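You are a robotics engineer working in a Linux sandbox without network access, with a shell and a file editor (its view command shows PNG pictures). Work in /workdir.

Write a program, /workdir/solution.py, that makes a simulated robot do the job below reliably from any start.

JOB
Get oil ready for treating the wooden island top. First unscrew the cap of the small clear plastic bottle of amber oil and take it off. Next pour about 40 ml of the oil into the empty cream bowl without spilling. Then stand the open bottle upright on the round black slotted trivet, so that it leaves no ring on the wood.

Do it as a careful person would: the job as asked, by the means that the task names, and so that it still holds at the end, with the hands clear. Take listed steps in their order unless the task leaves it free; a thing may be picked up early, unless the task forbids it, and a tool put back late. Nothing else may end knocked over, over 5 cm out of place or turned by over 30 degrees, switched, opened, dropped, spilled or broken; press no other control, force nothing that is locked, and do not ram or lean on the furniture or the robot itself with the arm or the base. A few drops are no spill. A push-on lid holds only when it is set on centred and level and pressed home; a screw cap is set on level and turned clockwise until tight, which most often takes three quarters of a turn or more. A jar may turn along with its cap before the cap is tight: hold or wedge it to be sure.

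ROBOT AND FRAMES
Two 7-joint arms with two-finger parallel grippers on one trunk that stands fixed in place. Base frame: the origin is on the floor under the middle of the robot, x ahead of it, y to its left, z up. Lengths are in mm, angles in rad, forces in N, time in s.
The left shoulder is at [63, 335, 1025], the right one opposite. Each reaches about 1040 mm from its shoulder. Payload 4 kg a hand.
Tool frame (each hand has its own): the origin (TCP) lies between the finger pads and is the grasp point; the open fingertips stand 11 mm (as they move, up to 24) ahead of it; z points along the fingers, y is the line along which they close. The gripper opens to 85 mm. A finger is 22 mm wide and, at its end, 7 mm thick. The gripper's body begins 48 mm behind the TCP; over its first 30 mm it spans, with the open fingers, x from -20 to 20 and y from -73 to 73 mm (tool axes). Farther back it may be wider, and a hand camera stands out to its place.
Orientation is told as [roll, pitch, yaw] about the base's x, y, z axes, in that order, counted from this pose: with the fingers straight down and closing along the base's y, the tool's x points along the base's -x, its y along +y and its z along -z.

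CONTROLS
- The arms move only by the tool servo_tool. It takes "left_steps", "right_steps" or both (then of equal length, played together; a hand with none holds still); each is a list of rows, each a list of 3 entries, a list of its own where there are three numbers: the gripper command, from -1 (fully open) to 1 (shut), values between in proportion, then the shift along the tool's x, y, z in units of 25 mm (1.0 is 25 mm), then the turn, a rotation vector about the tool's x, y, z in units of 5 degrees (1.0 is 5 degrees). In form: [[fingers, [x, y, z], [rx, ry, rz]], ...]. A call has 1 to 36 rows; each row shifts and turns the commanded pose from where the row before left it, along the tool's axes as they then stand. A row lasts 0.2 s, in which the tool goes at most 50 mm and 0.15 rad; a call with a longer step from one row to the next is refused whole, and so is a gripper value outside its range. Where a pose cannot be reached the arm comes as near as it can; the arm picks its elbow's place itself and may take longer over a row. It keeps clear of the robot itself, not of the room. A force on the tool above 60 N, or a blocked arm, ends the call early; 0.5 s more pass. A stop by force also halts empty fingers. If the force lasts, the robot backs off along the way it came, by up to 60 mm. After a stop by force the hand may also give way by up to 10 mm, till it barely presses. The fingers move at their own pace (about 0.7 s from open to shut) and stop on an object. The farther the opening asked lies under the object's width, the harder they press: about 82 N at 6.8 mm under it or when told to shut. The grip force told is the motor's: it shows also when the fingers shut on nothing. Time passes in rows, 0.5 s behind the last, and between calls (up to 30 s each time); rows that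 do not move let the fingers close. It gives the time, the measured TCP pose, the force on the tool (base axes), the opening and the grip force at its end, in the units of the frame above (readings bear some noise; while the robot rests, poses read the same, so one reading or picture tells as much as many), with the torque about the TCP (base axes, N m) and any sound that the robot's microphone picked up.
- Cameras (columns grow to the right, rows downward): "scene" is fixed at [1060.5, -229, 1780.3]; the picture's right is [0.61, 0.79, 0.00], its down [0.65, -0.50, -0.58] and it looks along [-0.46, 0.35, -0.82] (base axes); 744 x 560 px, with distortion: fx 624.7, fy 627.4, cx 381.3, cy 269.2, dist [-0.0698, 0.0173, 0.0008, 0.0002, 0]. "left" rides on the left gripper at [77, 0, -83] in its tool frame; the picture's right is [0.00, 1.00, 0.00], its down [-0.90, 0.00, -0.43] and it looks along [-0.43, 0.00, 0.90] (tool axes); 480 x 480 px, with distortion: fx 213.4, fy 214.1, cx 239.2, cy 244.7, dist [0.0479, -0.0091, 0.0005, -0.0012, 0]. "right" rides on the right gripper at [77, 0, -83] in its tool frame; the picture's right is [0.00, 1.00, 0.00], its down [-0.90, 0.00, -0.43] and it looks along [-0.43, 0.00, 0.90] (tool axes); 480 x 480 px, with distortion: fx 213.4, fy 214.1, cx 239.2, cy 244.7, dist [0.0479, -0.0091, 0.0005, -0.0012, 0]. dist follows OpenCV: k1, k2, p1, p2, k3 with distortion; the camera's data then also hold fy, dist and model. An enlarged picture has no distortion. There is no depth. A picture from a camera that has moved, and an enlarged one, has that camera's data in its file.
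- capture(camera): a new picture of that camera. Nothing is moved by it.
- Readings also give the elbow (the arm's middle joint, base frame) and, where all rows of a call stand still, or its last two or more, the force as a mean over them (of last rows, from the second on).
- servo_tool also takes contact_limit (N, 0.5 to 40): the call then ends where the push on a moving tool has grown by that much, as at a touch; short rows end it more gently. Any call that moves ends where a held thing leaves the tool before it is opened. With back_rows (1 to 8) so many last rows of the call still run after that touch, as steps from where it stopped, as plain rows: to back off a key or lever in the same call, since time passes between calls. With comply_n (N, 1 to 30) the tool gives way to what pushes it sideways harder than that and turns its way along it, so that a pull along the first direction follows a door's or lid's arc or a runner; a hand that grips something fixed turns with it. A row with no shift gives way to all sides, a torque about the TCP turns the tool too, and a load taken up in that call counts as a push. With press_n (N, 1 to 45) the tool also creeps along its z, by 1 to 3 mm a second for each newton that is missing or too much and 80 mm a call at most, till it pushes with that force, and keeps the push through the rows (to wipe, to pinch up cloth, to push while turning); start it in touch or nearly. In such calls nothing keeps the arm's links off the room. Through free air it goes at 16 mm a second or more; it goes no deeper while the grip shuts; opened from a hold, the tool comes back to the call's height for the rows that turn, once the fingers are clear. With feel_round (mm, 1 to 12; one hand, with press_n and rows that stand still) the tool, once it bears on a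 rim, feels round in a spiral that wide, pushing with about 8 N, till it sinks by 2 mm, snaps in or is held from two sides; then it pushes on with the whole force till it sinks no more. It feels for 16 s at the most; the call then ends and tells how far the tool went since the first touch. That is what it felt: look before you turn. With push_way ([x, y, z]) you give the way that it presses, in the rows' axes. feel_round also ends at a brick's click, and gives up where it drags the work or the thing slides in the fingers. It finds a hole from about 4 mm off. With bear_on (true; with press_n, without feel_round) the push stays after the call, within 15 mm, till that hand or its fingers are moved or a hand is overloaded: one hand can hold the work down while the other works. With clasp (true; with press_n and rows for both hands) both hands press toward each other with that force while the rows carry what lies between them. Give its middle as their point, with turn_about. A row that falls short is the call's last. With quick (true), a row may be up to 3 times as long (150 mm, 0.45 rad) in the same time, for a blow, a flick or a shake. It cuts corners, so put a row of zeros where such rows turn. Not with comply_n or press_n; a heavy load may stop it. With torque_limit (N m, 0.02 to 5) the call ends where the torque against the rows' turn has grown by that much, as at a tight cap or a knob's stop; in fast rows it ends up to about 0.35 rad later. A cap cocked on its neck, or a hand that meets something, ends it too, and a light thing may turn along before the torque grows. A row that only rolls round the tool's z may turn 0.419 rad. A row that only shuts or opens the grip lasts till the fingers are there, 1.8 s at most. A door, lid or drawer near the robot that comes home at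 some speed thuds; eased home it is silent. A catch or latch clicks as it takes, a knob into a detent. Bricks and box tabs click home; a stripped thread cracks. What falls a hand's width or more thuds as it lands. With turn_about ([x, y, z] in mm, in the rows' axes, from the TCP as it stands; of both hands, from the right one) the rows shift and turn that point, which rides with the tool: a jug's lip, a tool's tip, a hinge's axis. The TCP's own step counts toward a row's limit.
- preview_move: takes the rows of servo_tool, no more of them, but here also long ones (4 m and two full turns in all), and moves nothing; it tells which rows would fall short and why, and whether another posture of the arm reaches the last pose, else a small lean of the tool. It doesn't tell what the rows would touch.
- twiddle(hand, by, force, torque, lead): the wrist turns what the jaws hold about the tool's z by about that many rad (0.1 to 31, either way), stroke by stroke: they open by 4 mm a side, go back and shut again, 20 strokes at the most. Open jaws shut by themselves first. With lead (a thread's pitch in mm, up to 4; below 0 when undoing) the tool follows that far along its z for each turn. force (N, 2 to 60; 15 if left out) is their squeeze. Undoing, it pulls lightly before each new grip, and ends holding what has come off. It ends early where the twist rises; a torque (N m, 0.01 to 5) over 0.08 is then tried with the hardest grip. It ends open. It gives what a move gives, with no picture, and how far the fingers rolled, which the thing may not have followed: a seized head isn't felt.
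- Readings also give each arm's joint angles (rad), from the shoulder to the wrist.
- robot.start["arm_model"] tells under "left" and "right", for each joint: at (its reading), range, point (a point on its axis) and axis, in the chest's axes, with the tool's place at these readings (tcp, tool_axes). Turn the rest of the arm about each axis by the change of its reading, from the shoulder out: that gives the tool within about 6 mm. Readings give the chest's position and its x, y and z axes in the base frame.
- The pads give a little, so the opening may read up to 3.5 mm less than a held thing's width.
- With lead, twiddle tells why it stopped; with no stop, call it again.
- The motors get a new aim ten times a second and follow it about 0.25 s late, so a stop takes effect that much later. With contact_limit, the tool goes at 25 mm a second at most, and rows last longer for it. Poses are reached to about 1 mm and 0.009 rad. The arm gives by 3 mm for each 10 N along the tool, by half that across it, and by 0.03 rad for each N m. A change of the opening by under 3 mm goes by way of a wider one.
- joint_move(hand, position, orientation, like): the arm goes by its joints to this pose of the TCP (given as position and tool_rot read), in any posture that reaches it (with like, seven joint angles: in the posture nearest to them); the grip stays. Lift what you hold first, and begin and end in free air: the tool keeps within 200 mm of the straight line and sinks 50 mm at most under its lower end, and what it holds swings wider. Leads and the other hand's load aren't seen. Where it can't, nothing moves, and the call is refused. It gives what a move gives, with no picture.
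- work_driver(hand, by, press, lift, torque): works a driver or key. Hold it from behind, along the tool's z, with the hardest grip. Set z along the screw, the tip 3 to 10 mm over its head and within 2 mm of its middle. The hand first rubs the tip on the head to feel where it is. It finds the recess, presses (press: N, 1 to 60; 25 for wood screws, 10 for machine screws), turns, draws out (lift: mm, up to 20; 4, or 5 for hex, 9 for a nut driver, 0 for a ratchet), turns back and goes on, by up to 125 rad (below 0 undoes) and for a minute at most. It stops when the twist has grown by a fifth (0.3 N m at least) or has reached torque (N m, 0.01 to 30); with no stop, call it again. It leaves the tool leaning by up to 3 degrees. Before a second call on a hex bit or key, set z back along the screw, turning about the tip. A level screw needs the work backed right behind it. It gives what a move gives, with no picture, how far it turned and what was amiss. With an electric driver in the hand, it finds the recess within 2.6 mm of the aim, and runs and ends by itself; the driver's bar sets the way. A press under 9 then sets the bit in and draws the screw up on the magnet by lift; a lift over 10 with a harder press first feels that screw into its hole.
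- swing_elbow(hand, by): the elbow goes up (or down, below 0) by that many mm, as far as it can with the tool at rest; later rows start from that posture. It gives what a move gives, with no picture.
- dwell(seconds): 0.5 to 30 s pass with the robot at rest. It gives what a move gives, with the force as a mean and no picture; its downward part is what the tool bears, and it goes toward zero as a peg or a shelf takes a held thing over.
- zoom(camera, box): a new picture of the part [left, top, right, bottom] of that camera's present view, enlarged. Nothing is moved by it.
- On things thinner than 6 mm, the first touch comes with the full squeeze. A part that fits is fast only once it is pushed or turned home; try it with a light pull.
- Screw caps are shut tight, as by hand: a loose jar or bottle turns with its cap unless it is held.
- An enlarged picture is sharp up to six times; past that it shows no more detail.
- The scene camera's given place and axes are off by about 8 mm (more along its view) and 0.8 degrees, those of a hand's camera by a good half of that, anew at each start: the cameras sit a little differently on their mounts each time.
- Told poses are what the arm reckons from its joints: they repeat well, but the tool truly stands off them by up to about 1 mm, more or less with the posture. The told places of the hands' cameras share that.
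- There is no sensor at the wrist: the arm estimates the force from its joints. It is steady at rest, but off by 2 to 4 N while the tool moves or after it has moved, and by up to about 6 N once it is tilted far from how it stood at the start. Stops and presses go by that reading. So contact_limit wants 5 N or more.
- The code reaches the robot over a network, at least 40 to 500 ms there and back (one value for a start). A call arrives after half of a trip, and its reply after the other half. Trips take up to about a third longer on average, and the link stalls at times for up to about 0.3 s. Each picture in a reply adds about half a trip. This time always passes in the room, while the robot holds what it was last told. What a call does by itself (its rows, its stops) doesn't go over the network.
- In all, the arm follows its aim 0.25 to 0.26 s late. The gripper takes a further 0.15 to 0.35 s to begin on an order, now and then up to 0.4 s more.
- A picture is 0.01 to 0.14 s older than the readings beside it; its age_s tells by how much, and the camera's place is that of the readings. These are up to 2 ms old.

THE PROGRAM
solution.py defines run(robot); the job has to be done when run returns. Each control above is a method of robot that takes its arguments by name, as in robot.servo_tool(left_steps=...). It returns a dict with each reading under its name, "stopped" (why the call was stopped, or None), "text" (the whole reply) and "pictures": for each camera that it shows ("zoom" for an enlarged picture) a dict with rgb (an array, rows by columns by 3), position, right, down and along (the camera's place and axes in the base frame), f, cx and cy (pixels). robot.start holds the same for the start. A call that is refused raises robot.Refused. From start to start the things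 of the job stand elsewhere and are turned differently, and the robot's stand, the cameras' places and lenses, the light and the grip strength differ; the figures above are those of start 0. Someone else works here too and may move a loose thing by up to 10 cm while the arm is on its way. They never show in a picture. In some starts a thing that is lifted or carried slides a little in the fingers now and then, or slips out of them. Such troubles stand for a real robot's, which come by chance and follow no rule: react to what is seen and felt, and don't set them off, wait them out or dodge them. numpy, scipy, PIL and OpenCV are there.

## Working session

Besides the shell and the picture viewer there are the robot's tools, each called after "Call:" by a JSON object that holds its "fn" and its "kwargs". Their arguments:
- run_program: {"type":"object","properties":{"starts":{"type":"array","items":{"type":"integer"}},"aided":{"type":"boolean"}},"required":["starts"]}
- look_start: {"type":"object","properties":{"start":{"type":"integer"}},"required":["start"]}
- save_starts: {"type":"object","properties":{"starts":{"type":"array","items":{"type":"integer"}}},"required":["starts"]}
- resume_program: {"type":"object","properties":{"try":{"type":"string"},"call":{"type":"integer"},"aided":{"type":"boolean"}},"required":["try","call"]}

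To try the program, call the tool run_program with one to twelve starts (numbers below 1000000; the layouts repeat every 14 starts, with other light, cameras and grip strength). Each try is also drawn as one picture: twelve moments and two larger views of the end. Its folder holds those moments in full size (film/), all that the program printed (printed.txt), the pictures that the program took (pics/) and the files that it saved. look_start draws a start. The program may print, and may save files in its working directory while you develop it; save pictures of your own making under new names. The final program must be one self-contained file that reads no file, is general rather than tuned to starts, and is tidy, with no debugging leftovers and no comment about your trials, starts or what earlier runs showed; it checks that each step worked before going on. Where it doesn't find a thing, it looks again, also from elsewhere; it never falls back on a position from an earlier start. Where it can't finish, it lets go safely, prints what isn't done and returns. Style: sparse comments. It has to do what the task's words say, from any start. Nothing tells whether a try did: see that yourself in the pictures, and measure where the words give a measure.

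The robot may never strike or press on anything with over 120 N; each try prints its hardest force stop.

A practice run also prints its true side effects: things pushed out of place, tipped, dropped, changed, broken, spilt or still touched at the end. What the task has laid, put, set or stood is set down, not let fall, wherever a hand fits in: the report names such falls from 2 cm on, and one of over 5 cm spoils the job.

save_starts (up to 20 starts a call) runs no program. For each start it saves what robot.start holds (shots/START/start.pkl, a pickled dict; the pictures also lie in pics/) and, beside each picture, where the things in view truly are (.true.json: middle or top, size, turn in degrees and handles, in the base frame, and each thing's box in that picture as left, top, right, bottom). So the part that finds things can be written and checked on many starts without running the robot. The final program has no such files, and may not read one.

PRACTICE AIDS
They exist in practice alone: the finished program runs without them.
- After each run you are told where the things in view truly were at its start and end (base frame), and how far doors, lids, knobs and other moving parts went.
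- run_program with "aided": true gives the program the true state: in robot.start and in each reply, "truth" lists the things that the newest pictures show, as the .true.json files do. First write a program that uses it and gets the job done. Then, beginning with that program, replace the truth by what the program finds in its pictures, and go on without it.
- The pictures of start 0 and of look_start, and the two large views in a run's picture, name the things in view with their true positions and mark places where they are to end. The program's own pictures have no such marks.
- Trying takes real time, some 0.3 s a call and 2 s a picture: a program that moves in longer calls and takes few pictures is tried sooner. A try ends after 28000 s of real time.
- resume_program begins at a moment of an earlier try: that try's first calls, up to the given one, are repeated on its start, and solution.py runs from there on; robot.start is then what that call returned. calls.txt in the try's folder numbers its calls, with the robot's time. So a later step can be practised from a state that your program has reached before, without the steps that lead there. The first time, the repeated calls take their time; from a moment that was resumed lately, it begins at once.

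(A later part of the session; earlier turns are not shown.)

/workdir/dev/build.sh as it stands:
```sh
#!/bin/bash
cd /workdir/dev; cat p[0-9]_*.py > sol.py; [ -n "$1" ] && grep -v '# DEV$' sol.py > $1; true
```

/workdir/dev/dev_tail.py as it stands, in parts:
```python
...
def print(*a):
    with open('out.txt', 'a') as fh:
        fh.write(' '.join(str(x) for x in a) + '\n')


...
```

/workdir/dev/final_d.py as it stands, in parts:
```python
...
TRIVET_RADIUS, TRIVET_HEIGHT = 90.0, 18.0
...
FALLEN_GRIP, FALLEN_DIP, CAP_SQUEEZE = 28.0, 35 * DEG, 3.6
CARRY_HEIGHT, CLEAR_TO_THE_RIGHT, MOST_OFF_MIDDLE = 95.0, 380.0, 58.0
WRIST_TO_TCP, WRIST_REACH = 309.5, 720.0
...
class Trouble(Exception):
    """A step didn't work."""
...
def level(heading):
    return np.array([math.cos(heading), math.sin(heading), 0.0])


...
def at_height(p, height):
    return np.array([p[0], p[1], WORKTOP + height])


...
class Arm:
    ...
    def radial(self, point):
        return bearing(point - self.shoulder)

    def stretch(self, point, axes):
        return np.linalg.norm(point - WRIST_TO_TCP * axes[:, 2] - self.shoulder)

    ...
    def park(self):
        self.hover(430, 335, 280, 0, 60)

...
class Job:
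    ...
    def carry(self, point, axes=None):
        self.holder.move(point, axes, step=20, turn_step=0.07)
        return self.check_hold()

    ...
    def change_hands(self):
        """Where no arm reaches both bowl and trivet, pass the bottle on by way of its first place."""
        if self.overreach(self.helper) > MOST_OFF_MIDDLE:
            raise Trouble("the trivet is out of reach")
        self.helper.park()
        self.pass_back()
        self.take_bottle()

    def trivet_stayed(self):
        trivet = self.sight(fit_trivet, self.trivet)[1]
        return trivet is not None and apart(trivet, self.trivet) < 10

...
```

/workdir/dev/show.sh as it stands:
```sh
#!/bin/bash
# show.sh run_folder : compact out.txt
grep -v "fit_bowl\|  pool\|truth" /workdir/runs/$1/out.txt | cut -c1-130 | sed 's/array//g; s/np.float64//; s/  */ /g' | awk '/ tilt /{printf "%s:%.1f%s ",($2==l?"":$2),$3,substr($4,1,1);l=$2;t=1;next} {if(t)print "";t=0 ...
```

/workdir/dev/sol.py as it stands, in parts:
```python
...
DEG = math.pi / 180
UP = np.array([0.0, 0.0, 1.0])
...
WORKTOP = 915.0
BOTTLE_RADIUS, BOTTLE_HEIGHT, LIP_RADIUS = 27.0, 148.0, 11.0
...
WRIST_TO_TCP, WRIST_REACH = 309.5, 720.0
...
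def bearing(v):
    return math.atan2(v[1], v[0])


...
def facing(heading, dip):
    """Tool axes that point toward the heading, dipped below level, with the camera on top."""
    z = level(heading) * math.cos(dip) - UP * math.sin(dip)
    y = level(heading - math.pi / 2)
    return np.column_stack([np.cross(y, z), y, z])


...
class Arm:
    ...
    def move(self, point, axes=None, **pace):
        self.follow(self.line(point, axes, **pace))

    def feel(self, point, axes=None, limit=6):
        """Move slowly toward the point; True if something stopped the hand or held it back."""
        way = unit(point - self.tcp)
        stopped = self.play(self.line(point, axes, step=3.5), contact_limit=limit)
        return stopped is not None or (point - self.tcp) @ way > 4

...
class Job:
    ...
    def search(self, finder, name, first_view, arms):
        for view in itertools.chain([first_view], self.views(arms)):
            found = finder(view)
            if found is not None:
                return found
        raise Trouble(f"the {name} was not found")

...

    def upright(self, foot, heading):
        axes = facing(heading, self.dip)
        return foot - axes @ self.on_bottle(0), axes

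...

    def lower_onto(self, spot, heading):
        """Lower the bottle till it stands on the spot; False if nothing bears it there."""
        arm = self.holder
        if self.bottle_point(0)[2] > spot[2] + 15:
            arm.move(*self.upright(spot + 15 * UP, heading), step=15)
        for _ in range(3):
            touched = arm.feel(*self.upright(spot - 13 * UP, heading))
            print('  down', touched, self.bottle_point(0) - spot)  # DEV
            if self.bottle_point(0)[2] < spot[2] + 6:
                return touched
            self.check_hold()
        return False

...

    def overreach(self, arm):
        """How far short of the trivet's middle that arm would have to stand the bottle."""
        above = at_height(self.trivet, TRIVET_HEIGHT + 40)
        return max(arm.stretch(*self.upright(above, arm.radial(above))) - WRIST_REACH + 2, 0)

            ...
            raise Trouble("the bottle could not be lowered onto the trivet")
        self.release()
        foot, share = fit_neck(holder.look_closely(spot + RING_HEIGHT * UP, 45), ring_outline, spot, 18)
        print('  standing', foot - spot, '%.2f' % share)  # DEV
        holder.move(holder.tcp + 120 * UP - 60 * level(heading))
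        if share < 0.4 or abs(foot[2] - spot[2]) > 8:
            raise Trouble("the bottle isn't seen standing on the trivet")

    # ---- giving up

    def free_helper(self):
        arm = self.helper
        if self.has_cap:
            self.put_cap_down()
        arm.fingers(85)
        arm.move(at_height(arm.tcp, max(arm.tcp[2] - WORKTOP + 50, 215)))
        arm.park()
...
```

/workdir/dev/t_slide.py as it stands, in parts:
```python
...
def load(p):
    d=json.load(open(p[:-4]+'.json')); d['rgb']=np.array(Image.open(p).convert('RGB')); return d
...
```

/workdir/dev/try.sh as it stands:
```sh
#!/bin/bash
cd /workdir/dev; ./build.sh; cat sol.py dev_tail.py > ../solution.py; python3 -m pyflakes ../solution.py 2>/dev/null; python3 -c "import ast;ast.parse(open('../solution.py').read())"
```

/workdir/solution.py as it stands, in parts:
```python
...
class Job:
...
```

```bash
cd /workdir && cat dev/kin.py; cat dev/dev_tail.py; ls dev runs | head -150 | tr '\n' ' '
```

```text
"""Kinematic dry run of the job with perfect vision."""
import sys, pickle, math, numpy as np, types, io, contextlib, warnings
import base, sol
from sol import *
warnings.simplefilter('ignore')
np.set_printoptions(precision=1, suppress=True, linewidth=200)
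START = pickle.load(open('/workdir/shots/0/start.pkl', 'rb'))
LAY = [(705,40,792,242,817,-116),(791,75,742,266,829,-95),(865,-81,758,234,836,-236),(653,59,807,292,864,-102),(752,-106,930,343,945,-219),(758,-54,685,187,940,-305),(660,202,853,378,674,-98),(792,56,768,413,771,-254),(661,11,793,387,821,-220),(500,-2,746,212,661,-223),(682,154,692,314,740,-76),(634,-63,916,249,789,-28),(693,-14,792,234,778,-250),(834,206,670,338,780,-33)]

class Fake:
    class Refused(Exception): pass
    def __init__(self):
        self.start = START
        self.ch = {s: base.Chain(START['arm_model'][s], np.array(START['chest position']), START['chest axes']) for s in ('left', 'right')}
        self.q = {s: np.array(START[s + '_joint angles'], float) for s in self.ch}
        self.w = {s: 85.0 for s in self.ch}
        self.log = {s: [] for s in self.ch}
        self.trace = []
    def reply(self, stopped=None):
        r = {'stopped': stopped, 'time': 0, 'strokes': 3}
        for s in self.ch:
            p, R, _, _ = self.ch[s].forward(self.q[s])
            r[s + '_position'] = p; r[s + '_tool_rot'] = base.to_rpy(R); r[s + '_joint angles'] = self.q[s].copy(); r[s + '_width'] = self.w[s]
        return r
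    def ik(self, s, p, R):
        c, q = self.ch[s], self.q[s]
        for it in range(12):
            tp, tr, pts, axs = c.forward(q)
            e = np.r_[(p - tp) / 300, base.rotvec(R @ tr.T)]
            if np.abs(e).max() < 5e-4 and it: break
            j = np.vstack([np.cross(axs, tp - pts).T / 300, axs.T])
            dq = j.T @ np.linalg.solve(j @ j.T + 1e-3 * np.eye(6), e)
            if it == 0:
                n = np.linalg.svd(j)[2][-1]
                dq = dq - np.clip(0.04 * (n @ (q * [1, 0, 1, 0, .3, 0, .3])), -0.04, 0.04) * n
            q = np.clip(q + dq * min(1, 0.2 / np.abs(dq).max()), c.lo, c.hi)
        self.q[s] = q
        self.log[s].append(q)
    def servo_tool(self, left_steps=None, right_steps=None, contact_limit=None):
        s = 'left' if left_steps else 'right'
        p, R, _, _ = self.ch[s].forward(self.q[s])
        stopped = None
        for g, d, r in left_steps or right_steps:
            if np.linalg.norm(d) > 2 or np.linalg.norm(r) * 5 * DEG > (0.419 if np.hypot(r[0], r[1]) < 1e-3 else 0.15): raise self.Refused('long row')
            p = p + R @ np.array(d) * 25; R = R @ Rotation.from_rotvec(np.array(r) * 5 * DEG).as_matrix()
            self.ik(s, p, R)
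            o = (1 - g) * 42.5
            self.w[s] = 53.0 if abs(o - 47) < 0.1 else 29.5 if o < 30 else 24.5 if abs(o - 18) < .1 else o
            if contact_limit and (R @ np.array(d))[2] < 0:
                j = self.job
                if s == j.holder.side and j.ring is not None and (p + R @ j.on_bottle(0))[2] < WORKTOP + (18 if apart(p, j.trivet) < 90 else 0): stopped = 'touch'; break
                if s == j.helper.side and p[2] < WORKTOP + 24: stopped = 'touch'; break
        self.trace.append((s, p.round(), self.q[s].round(2)))
        return self.reply(stopped)
    def twiddle(self, hand, **k):
        self.q[hand][6] = 2.75 if hand == 'right' else -2.75; self.w[hand] = 29.5; self.job.off = True
        return self.reply('off')
    def dwell(self, seconds): return self.reply()

Arm.calibrate = lambda self, pic: (setattr(self, 'whole_view', None), True)[1]
Arm.look = lambda self: None
Arm.look_closely = lambda self, p, r: None
class _V:
    def wood(self): return None
sol.View = lambda *a: None
sol.find_any_bowls = lambda v: []
sol.seen_mean = lambda *a, **k: 1.0 * (GRID[..., 0] > 610) * (1 + 1e-5 * GRID[..., 0])
sol.fit_neck = lambda v, o, spot, r: (spot, 1.0)

class Dry(Job):
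    off = False
    def search(self, finder, name, view, arms): return self.truth[name].copy()
    def note_bowl(self, view): pass
    def check_hold(self, *o):
        if self.off: self.neck = ring_outline
        return True
    def sight_neck(self, reach): return True
    def sight(self, fitter, place): return None, place
    def settled_pool(self): return max(self.tilt() - 81, 0) * 8.5
    def free_spots(self, view, o, least=0.93): return Job.free_spots(self, _V(), o, least)
sol.read_pool = lambda *a: None

def dry(lay):
    robot = Fake(); job = Dry(robot); robot.job = job
    job.truth = {n: at_height(lay[2 * i:2 * i + 2], 0) for i, n in enumerate(('bottle', 'cream bowl', 'trivet'))}
    msg = ''
    with contextlib.redirect_stdout(io.StringIO()):
        try:
            for step in (job.survey, job.take_bottle, job.open_bottle, job.pour, job.stand_on_trivet):
                step()
        except (Trouble, Fake.Refused) as t:
            msg = step.__name__ + ': ' + str(t)
    return robot, job, msg

def summary(robot, job):
    out = []
    for a in (job.holder, job.helper):
        q = np.array(robot.log[a.side])[14:]
        out.append('%s %s q2>%.1f q4 %.1f-%.1f q6 %.1f' % (a.side[0], abs(q)[:, [0, 2, 4, 6]].max(0), q[:, 1].min(), q[:, 3].min(), q[:, 3].max(), abs(q[:, 5]).max()))
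    return ' | '.join(out)

def one(k):
    rng = np.random.default_rng(k)
    a, b, c = rng.integers(0, 14, 3)
    while True:
        lay = np.r_[LAY[a][:2], LAY[b][2:4], LAY[c][4:]] + rng.normal(0, 35, 6)
        if apart(lay[:2], lay[2:4]) > 150 and apart(lay[:2], lay[4:]) > 140: break
        a, b, c = rng.integers(0, 14, 3)
    robot, job, msg = dry(lay)
    q = np.array(robot.log[job.holder.side])[14:]
    return k, lay.round(), msg, summary(robot, job), abs(q)[:, [0, 2, 4, 6]].max()

if __name__ == '__main__':
    if len(sys.argv) == 1:
        for i, lay in enumerate(LAY):
            robot, job, msg = dry(np.array(lay, float))
            print(i, summary(robot, job), msg)
    else:
        res = multiprocessing.Pool().map(one, range(int(sys.argv[1])))
        bad = [r for r in res if r[2] or r[4] > 2.5]
        print(len([r for r in res if r[2]]), 'failed of', len(res))
        for r in bad[:25]: print(r[0], r[1], r[2], r[3][:50])


# ---- development logging (not part of the final program)
np.set_printoptions(precision=1, suppress=True, linewidth=170)
_run = run


class _Spy:
    def __init__(self, robot):
        self._r, self.n, self.last = robot, 0, {}
        self.start, self.Refused = robot.start, robot.Refused
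        self._truth(robot.start)

    def _truth(self, reply):
        for o in reply.get('truth') or []:
            if o['name'] in ('block oil bottle', 'prep bowl', 'lid') or o['name'] == 'trivet' and 'top' in o:
                c = np.array(o.get('top', o.get('centre')))
                if o['name'] not in self.last or (o['name'] in ('prep bowl', 'trivet') or self.n < 22) and o['name'] != 'lid' and np.abs(c - self.last[o['name']]).max() > 1.5:
                    print('    [truth]', o['name'], c, o.get('tilt'))
                self.last[o['name']] = c

    def __getattr__(self, name):
        def f(**kw):
            reply = getattr(self._r, name)(**kw)
            self.n += 1
            side = 'left' if 'left_steps' in kw or kw.get('hand') == 'left' else 'right'
            if 'time' in reply and side + '_joint angles' in reply:
                with open('log.txt', 'a') as fh:
                    fh.write('%d %s t=%s %s %s q=%s F=%s w=%s %s | %s\n' % (self.n, name, reply['time'], side, reply[side + '_position'], reply[side + '_joint angles'], reply[side + '_force'], reply[side + '_width'], reply['stopped'], [l for l in reply['text'].split('\n') if 'sound' in l or 'short' in l]))
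            else:
                with open('log.txt', 'a') as fh:
                    fh.write('%d %s %s %s\n' % (self.n, name, kw, [(o['name'], o.get('top', o.get('centre')), o.get('tilt')) for o in reply.get('truth') or [] if o['name'] in ('block oil bottle', 'lid')]))
            self._truth(reply)
            return reply
        return f


def print(*a):
    with open('out.txt', 'a') as fh:
        fh.write(' '.join(str(x) for x in a) + '\n')


def run(robot):
    try:
        _run(_Spy(robot))
    except Exception:
        import traceback, sys
        print(traceback.format_exc()[-700:])
        sys.stdout.write('EXC ' + traceback.format_exc()[-160:])
dev: NOTES.md __pycache__ base.py brief.sh build.sh cam.py capw.py data.py dev_extra.py dev_resume.py dev_tail.py final_a.py final_b.py final_c.py final_d.py hold_data.py joints.py k1.py kin.py kin_fall.py mont.py p0_head.py p1_vision.bak_a p1_vision.py p2_fit.py p3_arm.bak_b p3_arm.bak_c p3_arm.py p4_job.bak_a p4_job.bak_b p4_job.bak_c p4_job.py pick.py rig.py show.sh sol.py t_brown.py t_cap.py t_capcal.py t_expo.py t_fall.py t_fall2.py t_fit.py t_glare.py t_glare2.py t_hold.py t_hold2.py t_hold3.py t_mask.py t_pool.py t_ringcal.py t_scene.py t_slide.py t_spot.py t_spot2.py t_start.py t_tip.py t_tone.py t_triv.py try.sh x_156.py x_cap.py x_cap2.py x_cap5.py x_fall.py  runs: 002_start0 003_start0 004_start0 005_start0 006_start0 007_start0 008_start0 009_start0 012_start0 013_start1 013_start10 013_start11 013_start13 013_start2 013_start3 013_start4 013_start5 013_start6 013_start7 013_start8 013_start9 014_start11 014_start13 014_start5 015_start14 015_start15 015_start16 015_start17 015_start18 015_start19 015_start20 015_start21 015_start22 015_start23 015_start24 015_start26 016_start28 016_start29 016_start31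 016_start33 016_start35 016_start36 016_start37 016_start38 016_start40 016_start41 016_start47 016_start51 017_start42 017_start43 017_start44 017_start45 017_start46 017_start48 017_start49 017_start50 017_start53 017_start54 017_start55 017_start61 018_start47 019_start100 019_start101 019_start102 019_start103 019_start104 019_start105 019_start106 019_start107 019_start108 019_start109 019_start110 019_start111 020_start112 020_start113 020_start114 020_start115 020_start116 020_start117 020_start118 020_start119 020_start120 
```

```bash
cd /workdir/runs && for f in */out.txt; do n=$(grep -c "truth\] trivet" $f); m=$(grep -c "truth\] prep bowl" $f); b=$(grep -c "truth\] block" $f); [ "$n" -gt 1 -o "$m" -gt 1 ] && echo "$f trivet=$n bowl=$m bottle=$b"; done | head -20
echo ---; python3 - <<'E'
import glob,re,numpy as np
rows=[]
for f in sorted(glob.glob('/workdir/runs/*/out.txt')):
    t=open(f).read()
    h=re.findall(r'hold \[([^\]]*)\] (-?[\d.]+)',t)
    if h and 'Done' in t:
        rows.append((float(h[-1][1]),h[-1][0],f.split('/')[-2]))
rows.sort()
print(len(rows)); print([ (r[0],r[2][4:]) for r in rows[:8]]); print([(r[0],r[1],r[2]) for r in rows[-14:]])
# moved things: survey vs later
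for f in sorted(glob.glob('/workdir/runs/0[12]*/out.txt')):
    t=open(f).read()
    m=re.search(r'holder (\w+) \[([^\]]*)\] \[([^\]]*)\] \[([^\]]*)\]',t)
    if not m: continue
    b,w,v=[np.array(x.split(),float) for x in m.groups()[1:]]
    out=[]
    for name,p,pat in (('bottle',b,r'lookout \[([^\]]*)\]'),('bowl',w,r'fit_bowl \[([^\]]*)\]'),('trivet',v,r'fit_trivet \[([^\]]*)\]')):
        x=re.findall(pat,t)
        if x:
            d=np.linalg.norm((np.array(x[-1].split(),float)-p)[:2])
            if d>45: out.append((name,round(d)))
    if out: print(f.split('/')[-2],out)
E
/workdir/dev/show.sh 019_start102 | tail -32
```

```text
---
86
[(10.6, 'start21'), (10.6, 'start53'), (10.6, 'start127'), (10.7, 'start132'), (10.7, 'start120'), (10.9, 'start117'), (11.2, 'start44'), (11.3, 'start130')]
[(16.8, ' 59.8   1.9 -17.1', '034_start13'), (17.0, ' 56.8   1.  -19.1', '020_start115'), (17.3, ' 55.6   0.  -17.7', '020_start113'), (18.0, ' 53.3   0.4 -15.6', '015_start24'), (18.2, ' 51.1  -0.1 -19.6', '017_start49'), (19.0, ' 50.3  -0.9 -25. ', '034_start5'), (19.0, ' 52.9   0.6 -19.1', '020_start114'), (19.5, ' 48.6   0.7 -22.6', '037_start48'), (19.8, ' 53.5   0.1 -23.3', '050_start142'), (20.8, ' 50.6   0.6 -21. ', '036_start24'), (21.7, ' 41.9  -0.8 -27.9', '017_start61'), (22.5, ' 45.8   2.2 -18.5', '014_start13'), (24.3, ' 43.7   1.6 -25.6', '016_start38'), (24.8, ' 54.5   0.7 -23.4', '016_start41')]
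017_start45 [('bottle', 46)]
017_start48 [('bottle', 817)]
 hold [ 62.9 1.9 -10.6] 12.7 ['0.30', '0.88'] 53.2
 hold [ 61.7 1.3 -13.3] 12.6 ['0.75'] 53.2
 cap spot [ 700. -168. 915.] True [ 700.1 -167.2 940.5]
 found cream bowl [928. 340. 915.]
 hold [ 61.6 1.3 -12.9] 12.6 ['0.71'] 53.2
 hold [ 62.3 2.1 -14.2] 12.5 ['0.90'] 53.2
 hold [ 62.6 1.7 -14.8] 12.5 ['0.89'] 53.2
78.37:0.0F 
 hold [ 62.8 1.8 -14. ] 12.5 ['0.78'] 53.2
80.51:0.0F 
 hold [ 62.4 0.8 -15. ] 12.7 ['0.75'] 53.2
82.72:7.6T :9.6T :9.1T 
 hold [ 63.3 1.3 -14.6] 12.6 ['0.69'] 53.2
84.99:21.8T :23.4T :35.9F :35.9F 
 hold [ 63.6 1. -14.4] 12.6 ['0.79'] 53.2
85.26:37.1F :37.0F :37.0F 
 POURED 37.01187083766869 ((37.26599186342052), np.False_)
 hold [ 62.2 1.5 -13.8] 12.6 ['0.88'] 53.2
 found trivet [ 944. -216. 915.]
 fit_trivet [ 944.8 -217.3 914.1] 0.99
 hold [ 61.4 1.8 -14.3] 12.2 ['0.93'] 53.2
 fit_trivet [ 944.4 -217.1 914.2] 0.79
 down False [ 0.7 0.3 -1.5]
Stopped: the left arm was stopped: stopped in row 6 (left hand): the arm was blocked; the commanded pose is now the measured one. 
 hold [ 61.4 1.4 -16. ] 12.6 ['0.85'] 52.4
 found trivet [ 944. -216. 915.]
 fit_trivet [ 944.6 -217. 914.1] 1.00
 hold [ 62.3 1.4 -16.5] 12.6 ['0.93'] 52.4
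 fit_trivet [ 944.5 -217.2 914.1] 0.79
 down False [ 0.5 -0.6 0.6]
 hold [ 61.9 1.7 -16.4] 13.3 ['0.87'] 52.4
 down True [ 0.1 -0.2 -0.1]
```

```bash
cd /workdir/dev && cp p4_job.py p4_job.bak_d && python3 - <<'E'
p='p4_job.py'; s=open(p).read()
s=s.replace('''    def upright(self, foot, heading):
        axes = facing(heading, self.dip)
''','''    def upright(self, foot, heading, lean=0.0):
        """The holder's pose for the bottle's foot to be there; a lean tips the bottle's top toward the arm."""
        axes = facing(heading, self.dip - lean)
''')
s=s.replace('''    def lower_onto(self, spot, heading):
        """Lower the bottle till it stands on the spot; False if nothing bears it there."""
        arm = self.holder
''','''    def lower_onto(self, spot, heading, lean=0.0):
        """Lower the bottle till it stands on the spot; False if nothing bears it there."""
        arm, spot = self.holder, spot + BOTTLE_RADIUS * math.sin(lean) * UP
''')
s=s.replace("arm.move(*self.upright(spot + 15 * UP, heading), step=15)","arm.move(*self.upright(spot + 15 * UP, heading, lean), step=15)")
s=s.replace("touched = arm.feel(*self.upright(spot - 13 * UP, heading))","touched = arm.feel(*self.upright(spot - 13 * UP, heading, lean))")
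i=s.index("    def overreach(self, arm):"); j=s.index("    # ---- giving up")
print(s[i:j])
open(p,'w').write(s)
E
python3 - <<'E'
import sys; sys.path.insert(0,'/workdir/dev')
from sol import *
import pickle
S=pickle.load(open('/workdir/shots/0/start.pkl','rb'))
sh=np.array(S['chest position'])+S['arm_model']['left']['point'][1]
print(sh)
tr=np.array([945,-219,WORKTOP+58.]); h=bearing(tr-sh)
for dip in (12,18,22,26,30,35):
  for g in (66,80,92):
    out=[]
    for lean in (0,3,6,9,12):
        ax0=facing(0,dip*DEG); on0=-g*ax0[2]
        ax=facing(h,(dip-lean)*DEG); p=tr-ax@on0
        out.append(round(np.linalg.norm(p-WRIST_TO_TCP*ax[:,2]-sh)-WRIST_REACH+2))
    print(dip,g,out)
E
```

```text
    def overreach(self, arm):
        """How far short of the trivet's middle that arm would have to stand the bottle."""
        above = at_height(self.trivet, TRIVET_HEIGHT + 40)
        return max(arm.stretch(*self.upright(above, arm.radial(above))) - WRIST_REACH + 2, 0)

    def change_hands(self):
        """Where no arm reaches both bowl and trivet, pass the bottle on by way of its first place."""
        if self.overreach(self.helper) > MOST_OFF_MIDDLE:
            raise Trouble("the trivet is out of reach")
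        self.helper.park()
        self.pass_back()
        self.take_bottle()

    def trivet_stayed(self):
        trivet = self.sight(fit_trivet, self.trivet)[1]
        return trivet is not None and apart(trivet, self.trivet) < 10

    def stand_on_trivet(self):
        self.helper.park()
        for _ in range(5):
            holder = self.holder
            heading, distance = holder.radial(self.trivet), np.clip(apart(self.trivet, holder.shoulder) - 190, 620, 900)
            self.carry(*self.upright(at_height(holder.shoulder + distance * level(heading), CARRY_HEIGHT), heading))
            self.trivet = self.locate(find_trivet, fit_trivet, "trivet", self.trivet)
            if self.overreach(holder) > MOST_OFF_MIDDLE:
                self.change_hands()
                continue
            heading = holder.radial(self.trivet)
            spot = at_height(self.trivet, TRIVET_HEIGHT) - self.overreach(holder) * level(heading)
            self.carry(*self.upright(spot + 40 * UP, heading))
            if self.trivet_stayed() and self.lower_onto(spot, heading) and self.trivet_stayed():
                break
            holder.move(*self.upright(spot + 40 * UP, heading), step=15)
        else:
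            raise Trouble("the bottle could not be lowered onto the trivet")
        self.release()
        foot, share = fit_neck(holder.look_closely(spot + RING_HEIGHT * UP, 45), ring_outline, spot, 18)
        print('  standing', foot - spot, '%.2f' % share)  # DEV
        holder.move(holder.tcp + 120 * UP - 60 * level(heading))
        if share < 0.4 or abs(foot[2] - spot[2]) > 8:
            raise Trouble("the bottle isn't seen standing on the trivet")


[  62.6  334.5 1024.9]
12 66 [25, 17, 10, 5, 1]
12 80 [27, 18, 10, 3, -2]
12 92 [28, 18, 10, 2, -4]
18 66 [37, 27, 18, 10, 4]
18 80 [39, 28, 18, 9, 2]
18 92 [42, 30, 19, 9, 0]
22 66 [48, 36, 26, 16, 8]
22 80 [50, 38, 26, 16, 7]
22 92 [53, 39, 27, 16, 6]
26 66 [60, 47, 35, 25, 15]
26 80 [63, 49, 36, 25, 14]
26 92 [65, 51, 37, 25, 13]
30 66 [74, 60, 47, 35, 24]
30 80 [77, 62, 48, 35, 23]
30 92 [80, 64, 49, 35, 22]
35 66 [93, 78, 63, 50, 37]
35 80 [96, 80, 65, 50, 37]
35 92 [100, 83, 67, 51, 37]
```

```bash
cd /workdir/dev && python3 - <<'E'
p='p4_job.py'; s=open(p).read()
s=s.replace('''    def overreach(self, arm):
''','''    def overreach(self, arm, lean=0.0):
''')
s=s.replace('''        return max(arm.stretch(*self.upright(above, arm.radial(above))) - WRIST_REACH + 2, 0)
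''','''        return max(arm.stretch(*self.upright(above, arm.radial(above), lean)) - WRIST_REACH + 2, 0)

    def lean_to_reach(self):
        """The least lean that brings the bottle well onto the trivet; it settles upright as the fingers open."""
        return next((lean for lean in np.linspace(0, MOST_LEAN, 6)
                     if self.overreach(self.holder, lean) < 0.7 * MOST_OFF_MIDDLE), MOST_LEAN)
''')
s=s.replace('''            raise Trouble("the trivet is out of reach")
        self.helper.park()
''','''            raise Trouble("the trivet is out of reach")
        print("The trivet is beyond this hand's reach, so the bottle stands on the wood while the hands change.")
        self.helper.park()
''')
s=s.replace('''            if self.overreach(holder) > MOST_OFF_MIDDLE:
                self.change_hands()
                continue
            heading = holder.radial(self.trivet)
            spot = at_height(self.trivet, TRIVET_HEIGHT) - self.overreach(holder) * level(heading)
            self.carry(*self.upright(spot + 40 * UP, heading))
            if self.trivet_stayed() and self.lower_onto(spot, heading) and self.trivet_stayed():
                break
            holder.move(*self.upright(spot + 40 * UP, heading), step=15)
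''','''            heading, lean = holder.radial(self.trivet), self.lean_to_reach()
            short = self.overreach(holder, lean)
            print('  reach', self.dip / DEG, lean / DEG, short)  # DEV
            if short > MOST_OFF_MIDDLE:
                self.change_hands()
                continue
            spot = at_height(self.trivet, TRIVET_HEIGHT) - short * level(heading)
            self.carry(*self.upright(spot + 40 * UP, heading, lean))
            if self.overreach(holder, lean) > short + 8:
                continue
            if self.trivet_stayed() and self.lower_onto(spot, heading, lean) and self.trivet_stayed():
                break
            holder.move(*self.upright(spot + 40 * UP, heading, lean), step=15)
''')
open(p,'w').write(s)
p='p0_head.py'; s=open(p).read()
s=s.replace("CARRY_HEIGHT, CLEAR_TO_THE_RIGHT, MOST_OFF_MIDDLE = 95.0, 380.0, 58.0","CARRY_HEIGHT, CLEAR_TO_THE_RIGHT, MOST_OFF_MIDDLE, MOST_LEAN = 95.0, 380.0, 58.0, 10 * DEG")
open(p,'w').write(s)
E
./try.sh; sed -i 's/^    def settled_pool/    def cap_is_on(self): return not self.off\n    def settled_pool/' kin.py; python3 kin.py | cut -c1-170
```

```text
0 l [0.8 0.4 1.1 0.5] q2>-0.1 q4 1.3-2.4 q6 1.5 | r [0.6 0.3 0.6 2.8] q2>-0.3 q4 0.6-1.7 q6 1.7 
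1 l [0.5 0.4 1.  0.7] q2>-0.0 q4 1.3-2.3 q6 1.5 | r [0.6 0.3 0.5 2.8] q2>-0.3 q4 0.6-1.7 q6 1.7 
2 l [0.6 0.2 1.  0.7] q2>0.1 q4 0.9-2.3 q6 1.5 | r [0.6 0.3 0.7 2.8] q2>-0.3 q4 0.6-1.7 q6 1.7 
3 l [0.8 0.4 1.3 0.9] q2>-0.1 q4 1.2-2.4 q6 1.5 | r [0.6 0.3 0.6 2.8] q2>-0.3 q4 0.6-1.7 q6 1.7 
4 l [0.6 0.6 0.9 1.1] q2>0.0 q4 0.4-2.1 q6 1.5 | r [0.6 0.3 0.7 2.8] q2>-0.3 q4 0.6-1.7 q6 1.7 
5 r [0.6 0.4 1.2 0.8] q2>-0.0 q4 1.3-2.2 q6 1.3 | l [0.4 0.3 0.2 2.8] q2>-0.3 q4 0.6-2.1 q6 1.7 
6 l [0.6 0.4 1.5 0.9] q2>-0.1 q4 1.4-2.4 q6 1.5 | r [0.6 0.3 0.3 2.8] q2>-0.3 q4 0.6-2.0 q6 1.7 
7 l [0.6 0.3 1.2 0.6] q2>-0.0 q4 1.1-2.4 q6 1.5 | r [0.6 0.4 0.6 2.8] q2>-0.3 q4 0.6-1.9 q6 1.7 
8 l [0.9 0.4 1.3 0.8] q2>-0.1 q4 1.0-2.4 q6 1.5 | r [0.6 0.4 0.7 2.8] q2>-0.3 q4 0.6-1.7 q6 1.7 
9 l [1.  0.5 1.7 0.9] q2>-0.1 q4 1.4-2.4 q6 1.5 | r [0.6 0.3 0.1 2.8] q2>-0.4 q4 0.6-2.1 q6 1.7 
10 l [1.1 0.4 1.4 0.8] q2>-0.1 q4 1.4-2.4 q6 1.5 | r [0.6 0.4 0.3 2.8] q2>-0.3 q4 0.6-1.9 q6 1.7 
11 l [1.  0.6 1.  1. ] q2>-0.1 q4 1.1-2.4 q6 1.5 | r [0.6 0.2 0.4 2.8] q2>-0.3 q4 0.6-1.7 q6 1.7 
12 l [0.7 0.3 1.1 0.6] q2>-0.1 q4 1.1-2.3 q6 1.5 | r [0.6 0.4 0.6 2.8] q2>-0.3 q4 0.6-1.9 q6 1.7 
13 l [0.7 0.5 1.4 1. ] q2>-0.0 q4 1.4-2.4 q6 1.5 | r [0.6 0.4 0.4 2.8] q2>-0.3 q4 0.6-1.8 q6 1.7 
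```

```bash
cd /workdir/dev && ./try.sh && cat >> ../solution.py <<'E'


_lean = Job.lean_to_reach
Job.lean_to_reach = lambda self: _lean(self) if self.dip > 22 * DEG else MOST_LEAN
E
```

```text
(no output)
```

Call:
{"fn": "run_program", "kwargs": {"starts": [172,38,41,102], "aided": true}}

```text
start 172: the program ran to its end; ended at 234 s after 105 calls; force stops 0; side effects: none; picture: runs/052_start172/film.png
truly, at the start (base frame, mm): block oil bottle middle [752.0, -106.0, 989.0], turned 88.0 degrees; prep bowl middle [930.0, 343.0, 949.0], turned 67.0 degrees; trivet top [945.0, -219.0, 933.0], turned 169.0 degrees; lid middle [752.0, -106.0, 1058.0], turned 88.0 degrees
truly, at the end (base frame, mm): block oil bottle middle [935.0, -209.0, 1007.0], turned 103.0 degrees; prep bowl middle [930.0, 343.0, 949.0], turned 67.0 degrees; trivet top [945.0, -219.0, 933.0], turned 169.0 degrees; lid middle [680.0, -113.0, 923.0], turned 42.0 degrees; wooden spoon middle [774.0, -430.0, 923.0], turned 92.0 degrees; trivet middle [945.0, -219.0, 924.0], turned 169.0 degrees; turner middle [804.0, -652.0, 1063.0], turned 90.0 degrees; slotted spoon middle [783.0, -669.0, 1061.0], turned 97.0 degrees; wooden spatula middle [828.0, -678.0, 1051.0], turned 78.0 degrees; kitchen scale middle [994.0, -500.0, 924.0], turned 90.0 degrees; egg middle [1108.0, -9.0, 943.0], turned -132.0 degrees; egg bowl middle [1104.0, 10.0, 949.0], turned 0.0 degrees; egg middle [1108.0, 34.0, 944.0], turned -160.0 degrees; kitchen scale tare button middle [1080.0, -445.0, 934.0], slid to -0.0 (shut 0.0, open 2.0); utensil crock middle [804.0, -710.0, 988.0], turned 0.0 degrees; cloth drawer middle [810.0, -532.0, 770.0], slid to 0.0 (shut 0.0, open 470.0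)
truly, parts that move: gadget drawer slides from 0 (shut) to 470 (open) mm: 0 at the start, 0 to 0 on the way, 0 at the end; kitchen scale tare button slides from 0 (shut) to 2 (open) mm: -0 at the start, -0 to -0 on the way, -0 at the end; cloth drawer slides from 0 (shut) to 470 (open) mm: 0 at the start, 0 to 0 on the way, 0 at the end

start 38: the program ran to its end; ended at 234 s after 104 calls; force stops 0; side effects: none; picture: runs/052_start38/film.png
truly, at the start (base frame, mm): block oil bottle middle [682.0, 154.0, 989.0], turned -47.0 degrees; prep bowl middle [692.0, 314.0, 949.0], turned -48.0 degrees; trivet top [740.0, -76.0, 933.0], turned 80.0 degrees; lid middle [682.0, 154.0, 1058.0], turned -47.0 degrees
truly, at the end (base frame, mm): block oil bottle middle [739.0, -72.0, 1007.0], turned -76.0 degrees; prep bowl middle [692.0, 314.0, 949.0], turned -48.0 degrees; trivet top [740.0, -76.0, 933.0], turned 80.0 degrees; trivet middle [740.0, -76.0, 924.0], turned 80.0 degrees; lid middle [633.0, -176.0, 923.0], turned -125.0 degrees; wooden spoon middle [680.0, -367.0, 923.0], turned 92.0 degrees; turner middle [710.0, -589.0, 1063.0], turned 90.0 degrees; slotted spoon middle [689.0, -606.0, 1061.0], turned 97.0 degrees; wooden spatula middle [734.0, -615.0, 1051.0], turned 78.0 degrees; gadget drawer middle [806.0, 96.0, 769.0], slid to 0.0 (shut 0.0, open 470.0)
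truly, parts that move: gadget drawer slides from 0 (shut) to 470 (open) mm: 0 at the start, 0 to 0 on the way, 0 at the end; kitchen scale tare button slides from 0 (shut) to 2 (open) mm: -0 at the start, -0 to -0 on the way, -0 at the end

start 41: the program ran to its end; ended at 280 s after 155 calls; force stops 0; side effects: none; picture: runs/052_start41/film.png
truly, at the start (base frame, mm): block oil bottle middle [834.0, 206.0, 989.0], turned -63.0 degrees; prep bowl middle [670.0, 338.0, 949.0], turned -39.0 degrees; trivet top [780.0, -33.0, 933.0], turned 78.0 degrees
truly, at the end (base frame, mm): block oil bottle middle [777.0, -27.0, 1007.0], turned -102.0 degrees; prep bowl middle [670.0, 338.0, 949.0], turned -39.0 degrees; trivet top [780.0, -33.0, 933.0], turned 77.0 degrees; lid middle [648.0, -112.0, 923.0], turned -151.0 degrees; trivet middle [780.0, -33.0, 924.0], turned 77.0 degrees; wooden spoon middle [680.0, -311.0, 923.0], turned 92.0 degrees; egg middle [1014.0, 110.0, 943.0], turned -132.0 degrees; egg bowl middle [1010.0, 129.0, 949.0], turned 0.0 degrees; egg middle [1014.0, 153.0, 944.0], turned -160.0 degrees; kitchen scale middle [900.0, -381.0, 924.0], turned 90.0 degrees; gadget drawer middle [806.0, 146.0, 769.0], slid to 0.0 (shut 0.0, open 470.0)
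truly, parts that move: gadget drawer slides from 0 (shut) to 470 (open) mm: 0 at the start, 0 to 0 on the way, 0 at the end; kitchen scale tare button slides from 0 (shut) to 2 (open) mm: -0 at the start, -0 to -0 on the way, -0 at the end

start 102: the program ran to its end; ended at 252 s after 114 calls; force stops 0; side effects: none; picture: runs/052_start102/film.png
truly, at the start (base frame, mm): block oil bottle middle [752.0, -106.0, 989.0], turned 88.0 degrees; prep bowl middle [930.0, 343.0, 949.0], turned 67.0 degrees; trivet top [945.0, -219.0, 933.0], turned 169.0 degrees; lid middle [752.0, -106.0, 1058.0], turned 88.0 degrees
truly, at the end (base frame, mm): block oil bottle middle [942.0, -215.0, 1007.0], turned 100.0 degrees; prep bowl middle [930.0, 343.0, 949.0], turned 67.0 degrees; trivet top [945.0, -219.0, 933.0], turned 169.0 degrees; lid middle [692.0, -149.0, 923.0], turned 44.0 degrees; trivet middle [945.0, -219.0, 924.0], turned 169.0 degrees; wooden spoon middle [774.0, -430.0, 923.0], turned 92.0 degrees; turner middle [804.0, -652.0, 1063.0], turned 90.0 degrees; slotted spoon middle [783.0, -669.0, 1061.0], turned 97.0 degrees; wooden spatula middle [828.0, -678.0, 1051.0], turned 78.0 degrees; kitchen scale middle [994.0, -500.0, 924.0], turned 90.0 degrees; egg middle [1108.0, -9.0, 943.0], turned -132.0 degrees; egg bowl middle [1104.0, 10.0, 949.0], turned 0.0 degrees; egg middle [1108.0, 34.0, 944.0], turned -160.0 degrees; kitchen scale tare button middle [1080.0, -445.0, 934.0], slid to -0.0 (shut 0.0, open 2.0); utensil crock middle [804.0, -710.0, 988.0], turned 0.0 degrees
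truly, parts that move: gadget drawer slides from 0 (shut) to 470 (open) mm: 0 at the start, 0 to 0 on the way, 0 at the end; cloth drawer slides from 0 (shut) to 470 (open) mm: 0 at the start, 0 to 0 on the way, 0 at the end; kitchen scale tare button slides from 0 (shut) to 2 (open) mm: -0 at the start, -0 to -0 on the way, -0 at the end
```

```bash
cd /workdir/dev && cp final_d.py ../solution.py; for n in 172 38 41 102; do echo "== $n"; ./show.sh 052_start$n | grep -A30 POURED | cut -c1-110; tail -9 ../runs/052_start$n/log.txt | grep servo | cut -c1-230; done; echo; ./show.sh 052_start41 | head -70 | cut -c1-90
```

```text
== 172
 POURED 40.217002784182725 ((39.93981451816039), np.False_)
 hold [ 48.1 -1.3 -20.9] 18.3 ['0.81'] 51.4
 found trivet [ 944. -216. 915.]
 fit_trivet [ 944.2 -217.1 915.1] 0.94
 reach 18.301179096646294 10.0 9.901443187343943
 hold [ 51.2 -1. -22. ] 17.5 ['0.99'] 51.4
 fit_trivet [ 944.5 -217.2 914.3] 0.79
 down True [ 0.6 -0.6 1.3]
 fit_trivet [ 943.7 -217.4 915.5] 0.74
 standing [-0.3 0.7 -0.5] 0.87
Done: the cap is off, 40 ml are in the bowl and the bottle stands on the trivet.
99 servo_tool t=224.4 left [928.9, -208.7, 1025.4] q=[0.536, 1.323, -0.086, 0.452, -0.108, -0.077, 0.19] F=[0.6, 0.0, -1.6] w=51.4 None | []
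100 servo_tool t=226.6 left [929.0, -208.9, 1014.7] q=[0.532, 1.339, -0.101, 0.459, -0.096, -0.101, 0.192] F=[0.2, 0.8, 0.5] w=51.4 stopped in row 7 (left hand): the force on the tool changed by as much as was asked; the commanded
102 servo_tool t=229.3 left [928.8, -209.0, 1011.0] q=[0.532, 1.342, -0.105, 0.463, -0.091, -0.108, 0.192] F=[1.0, 1.1, 0.2] w=84.7 None | []
103 servo_tool t=231.2 left [852.9, -162.2, 1023.0] q=[0.48, 1.058, -0.162, 1.105, -0.044, -0.464, 0.178] F=[1.0, -0.1, 1.5] w=84.7 None | []
105 servo_tool t=233.4 left [802.3, -130.3, 1140.5] q=[0.471, 0.768, -0.148, 1.3, -0.094, -0.365, 0.187] F=[1.1, 0.7, -0.1] w=84.7 None | []
== 38
 POURED 38.83203964190126 ((39.40991715290802), np.False_)
 hold [ 47. 0.4 -15. ] 11.4 ['0.87'] 51.7
 found trivet [736. -76. 915.]
 fit_trivet [737.4 -74.2 912.9] 1.00
 reach 11.364573000627441 10.0 0
 hold [ 46.9 1.2 -15.1] 11.0 ['0.93'] 51.7
 fit_trivet [737.6 -74.2 912.1] 0.77
 down True [ 0.8 0.2 -1.8]
 fit_trivet [737.3 -74.1 912.9] 0.83
 standing [ 8.3 -3.3 -1.1] 0.70
Done: the cap is off, 39 ml are in the bowl and the bottle stands on the trivet.
98 servo_tool t=225.1 left [729.7, -68.8, 1034.2] q=[0.792, 0.852, 0.403, 1.789, 0.031, -1.016, -0.319] F=[-0.4, -0.8, -2.7] w=51.7 None | []
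99 servo_tool t=227.6 left [731.7, -68.5, 1018.1] q=[0.778, 0.888, 0.393, 1.785, 0.033, -1.054, -0.318] F=[0.0, 0.0, -1.4] w=51.7 stopped in row 8 (left hand): the force on the tool changed by as much as was asked; the commanded p
101 servo_tool t=229.6 left [731.0, -68.1, 1018.3] q=[0.78, 0.887, 0.393, 1.789, 0.033, -1.056, -0.318] F=[0.1, -0.8, -2.0] w=84.8 None | []
102 servo_tool t=231.7 left [653.8, -22.1, 1020.4] q=[0.796, 0.792, 0.386, 2.098, 0.035, -1.272, -0.281] F=[-1.1, -0.2, -0.9] w=84.8 None | []
104 servo_tool t=234.0 left [602.4, 9.4, 1139.4] q=[0.853, 0.401, 0.433, 2.225, 0.117, -1.021, -0.225] F=[-0.1, 0.0, -1.8] w=84.8 None | []
== 41
 POURED 41.214388239155426 ((41.110520489872286), np.False_)
 hold [ 42.7 0.4 -34. ] 27.1 ['0.55'] 51.5
 found trivet [780. -28. 915.]
 fit_trivet [779.3 -28.9 917.4] 0.97
 reach 27.1288451522814 0.0 0
 hold [ 41.6 0.4 -23. ] 24.5 ['0.87'] 51.5
 fit_trivet [779.4 -29. 916.6] 0.77
 down True [0.4 0.2 0.4]
 fit_trivet [779.5 -29.2 916.7] 0.83
 standing [-3.4 1.3 0.6] 0.93
Done: the cap is off, 41 ml are in the bowl and the bottle stands on the trivet.
149 servo_tool t=272.5 left [782.8, -30.2, 1032.0] q=[0.374, 0.71, -0.141, 1.494, -0.255, -0.208, 0.318] F=[0.7, 0.4, -0.4] w=51.5 None | []
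150 servo_tool t=274.8 left [782.9, -30.1, 1017.3] q=[0.344, 0.738, -0.188, 1.51, -0.26, -0.255, 0.363] F=[0.6, 1.7, 1.0] w=51.5 stopped in row 9 (left hand): the force on the tool changed by as much as was asked; the commanded po
152 servo_tool t=276.4 left [782.8, -30.4, 1017.4] q=[0.344, 0.738, -0.188, 1.51, -0.26, -0.255, 0.365] F=[0.9, 1.2, 0.6] w=85.1 None | []
153 servo_tool t=278.5 left [710.0, 7.3, 1054.7] q=[0.288, 0.534, -0.239, 1.77, -0.237, -0.309, 0.33] F=[1.0, -0.7, -1.5] w=85.1 None | []
155 servo_tool t=280.3 left [656.6, 33.6, 1175.0] q=[0.384, 0.239, -0.082, 1.763, -0.321, -0.005, 0.344] F=[-0.2, -0.4, -0.8] w=85.1 None | []
== 102
 POURED 38.1376010592051 ((38.288387585352226), np.False_)
 hold [ 61.4 2.3 -14.2] 12.5 ['0.92'] 52.8
 found trivet [ 944. -216. 915.]
 fit_trivet [ 944.7 -217.1 914.4] 1.00
 reach 12.536134339913254 10.0 3.0775576504677247
Stopped: the left arm fell short of [ 934. -208. 1040.]. Not done: stand the bottle on the trivet.
 hold [ 61.2 1.7 -15.6] 13.1 ['0.91'] 52.0
 found trivet [ 944. -216. 915.]
 fit_trivet [ 944.7 -217. 914.5] 1.00
 reach 13.08905625605306 10.0 4.112904616800279
 hold [ 64.7 1.7 -16.2] 13.0 ['0.94'] 52.0
 fit_trivet [ 944.7 -217. 914.3] 0.67
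 down True [ 1.5 -1.3 1.4]
 fit_trivet [ 944.8 -217. 914.3] 0.63
 standing [12.1 -9.7 -3.3] 0.39
108 servo_tool t=241.4 left [933.5, -207.9, 1014.4] q=[0.525, 1.374, -0.12, 0.449, 0.009, -0.195, 0.108] F=[-1.8, -1.4, -1.2] w=52.0 None | []
109 servo_tool t=244.7 left [934.2, -208.8, 1002.8] q=[0.525, 1.403, -0.127, 0.435, 0.024, -0.229, 0.101] F=[-1.7, -1.4, 2.2] w=52.0 None | []
111 servo_tool t=247.5 left [934.0, -209.0, 1002.8] q=[0.517, 1.405, -0.154, 0.436, 0.077, -0.234, 0.079] F=[-1.9, -2.1, -0.8] w=85.2 None | []
112 servo_tool t=249.5 left [857.6, -160.7, 1000.8] q=[0.476, 1.136, -0.152, 1.105, 0.035, -0.63, 0.108] F=[-0.7, -2.5, -0.5] w=85.2 None | []
114 servo_tool t=251.8 left [807.5, -129.3, 1119.7] q=[0.457, 0.836, -0.157, 1.344, -0.003, -0.565, 0.119] F=[0.2, -1.6, -1.6] w=85.2 None | []

holder left [816. 220. 915.] [652. 352. 915.] [756. -20. 915.] [([-7.9, -4. , -2.9]), ([-5
 lookout [832. 204. 915.] 21 -10 [664. 336. 915.]
 cap [836.1 204.7 915. ] 0.90
 cap [835.1 204.4 915.2] 0.81
 cap [834.3 204.2 914.9] 0.81
 cap [834.4 204.5 914.5] 0.79
 cap [835.4 202.7 915.1] 0.79
 hold [39.9 1.2 -7.8] 8.2 ['0.73'] 52.9
 down True [-4.2 -1.8 -0.2]
 lookout [836. 204. 915.] 10 -10 [664. 336. 915.]
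 cap [839.2 203.7 915.1] 0.90
 cap [836.8 202.9 915.6] 0.81
 cap [838.1 203.6 914.8] 0.82
 cap [838.3 203.6 914.8] 0.82
 cap [838.4 202.7 914.9] 0.81
 hold [38. 1.5 -7.7] 8.2 ['0.72'] 52.1
 lookout [836. 204. 915.] 10 -10 [664. 336. 915.]
 cap [840.1 202.6 915.4] 0.89
 cap [838.2 201.7 915.7] 0.77
 cap [838.9 202.1 915.1] 0.80
 cap [839.6 202.4 914.6] 0.82
 cap [839.8 201.1 914.7] 0.83
 hold [ 63.4 1.5 -12.8] 12.5 ['0.80'] 52.1
 hold [ 63.4 1.8 -12.9] 12.8 ['0.80'] 52.1
 hold [ 59.4 0.9 -14.7] 13.8 ['0.84'] 51.5
 twiddle it has come off its thread and is still held 29.1 3
 hold [ 59.4 0.9 -14.5] 13.6 ['0.28', '0.89'] 51.5
 hold [ 48.1 1.1 -19.3] 14.9 ['0.80'] 51.5
 cap spot [ 648. -112. 915.] True [ 648.2 -111.9 938.9]
 found cream bowl [668. 340. 915.]
 hold [ 47.8 0.6 -18.9] 15.2 ['0.81'] 51.5
 hold [ 47.6 0.6 -21. ] 16.9 ['0.88'] 51.5
 hold [ 45.5 0.4 -23.8] 22.6 ['0.78'] 51.5
78.17:0.0F 
 hold [ 45.6 0.5 -23.9] 22.3 ['0.79'] 51.5
80.21:0.0F 
 hold [ 45.8 0.6 -23.5] 22.4 ['0.72'] 51.5
82.38:0.0F 
 hold [ 45.3 0.3 -24.2] 22.4 ['0.67'] 51.5
84.81:6.6F :8.0T :8.4T 
 hold [ 45.7 0.5 -24. ] 22.3 ['0.64'] 51.5
86.82:12.6T :24.9F :25.4F 
 hold [ 45.2 0.4 -26.8] 23.4 ['0.66'] 51.5
88.39:27.9F :28.1F :28.0F 
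 hold [ 45.4 0.2 -26.3] 23.7 ['0.62'] 51.5
89.63:44.0T :36.7F :36.9F 
 hold [ 46. 0.4 -27.1] 23.2 ['0.63'] 51.5
89.98:49.2T :41.0F :41.2F 
 POURED 41.214388239155426 ((41.110520489872286), np.False_)
 hold [ 42.7 0.4 -34. ] 27.1 ['0.55'] 51.5
 found trivet [780. -28. 915.]
 fit_trivet [779.3 -28.9 917.4] 0.97
 reach 27.1288451522814 0.0 0
 hold [ 41.6 0.4 -23. ] 24.5 ['0.87'] 51.5
 fit_trivet [779.4 -29. 916.6] 0.77
 down True [0.4 0.2 0.4]
 fit_trivet [779.5 -29.2 916.7] 0.83
 standing [-3.4 1.3 0.6] 0.93
Done: the cap is off, 41 ml are in the bowl and the bottle stands on the trivet.
```

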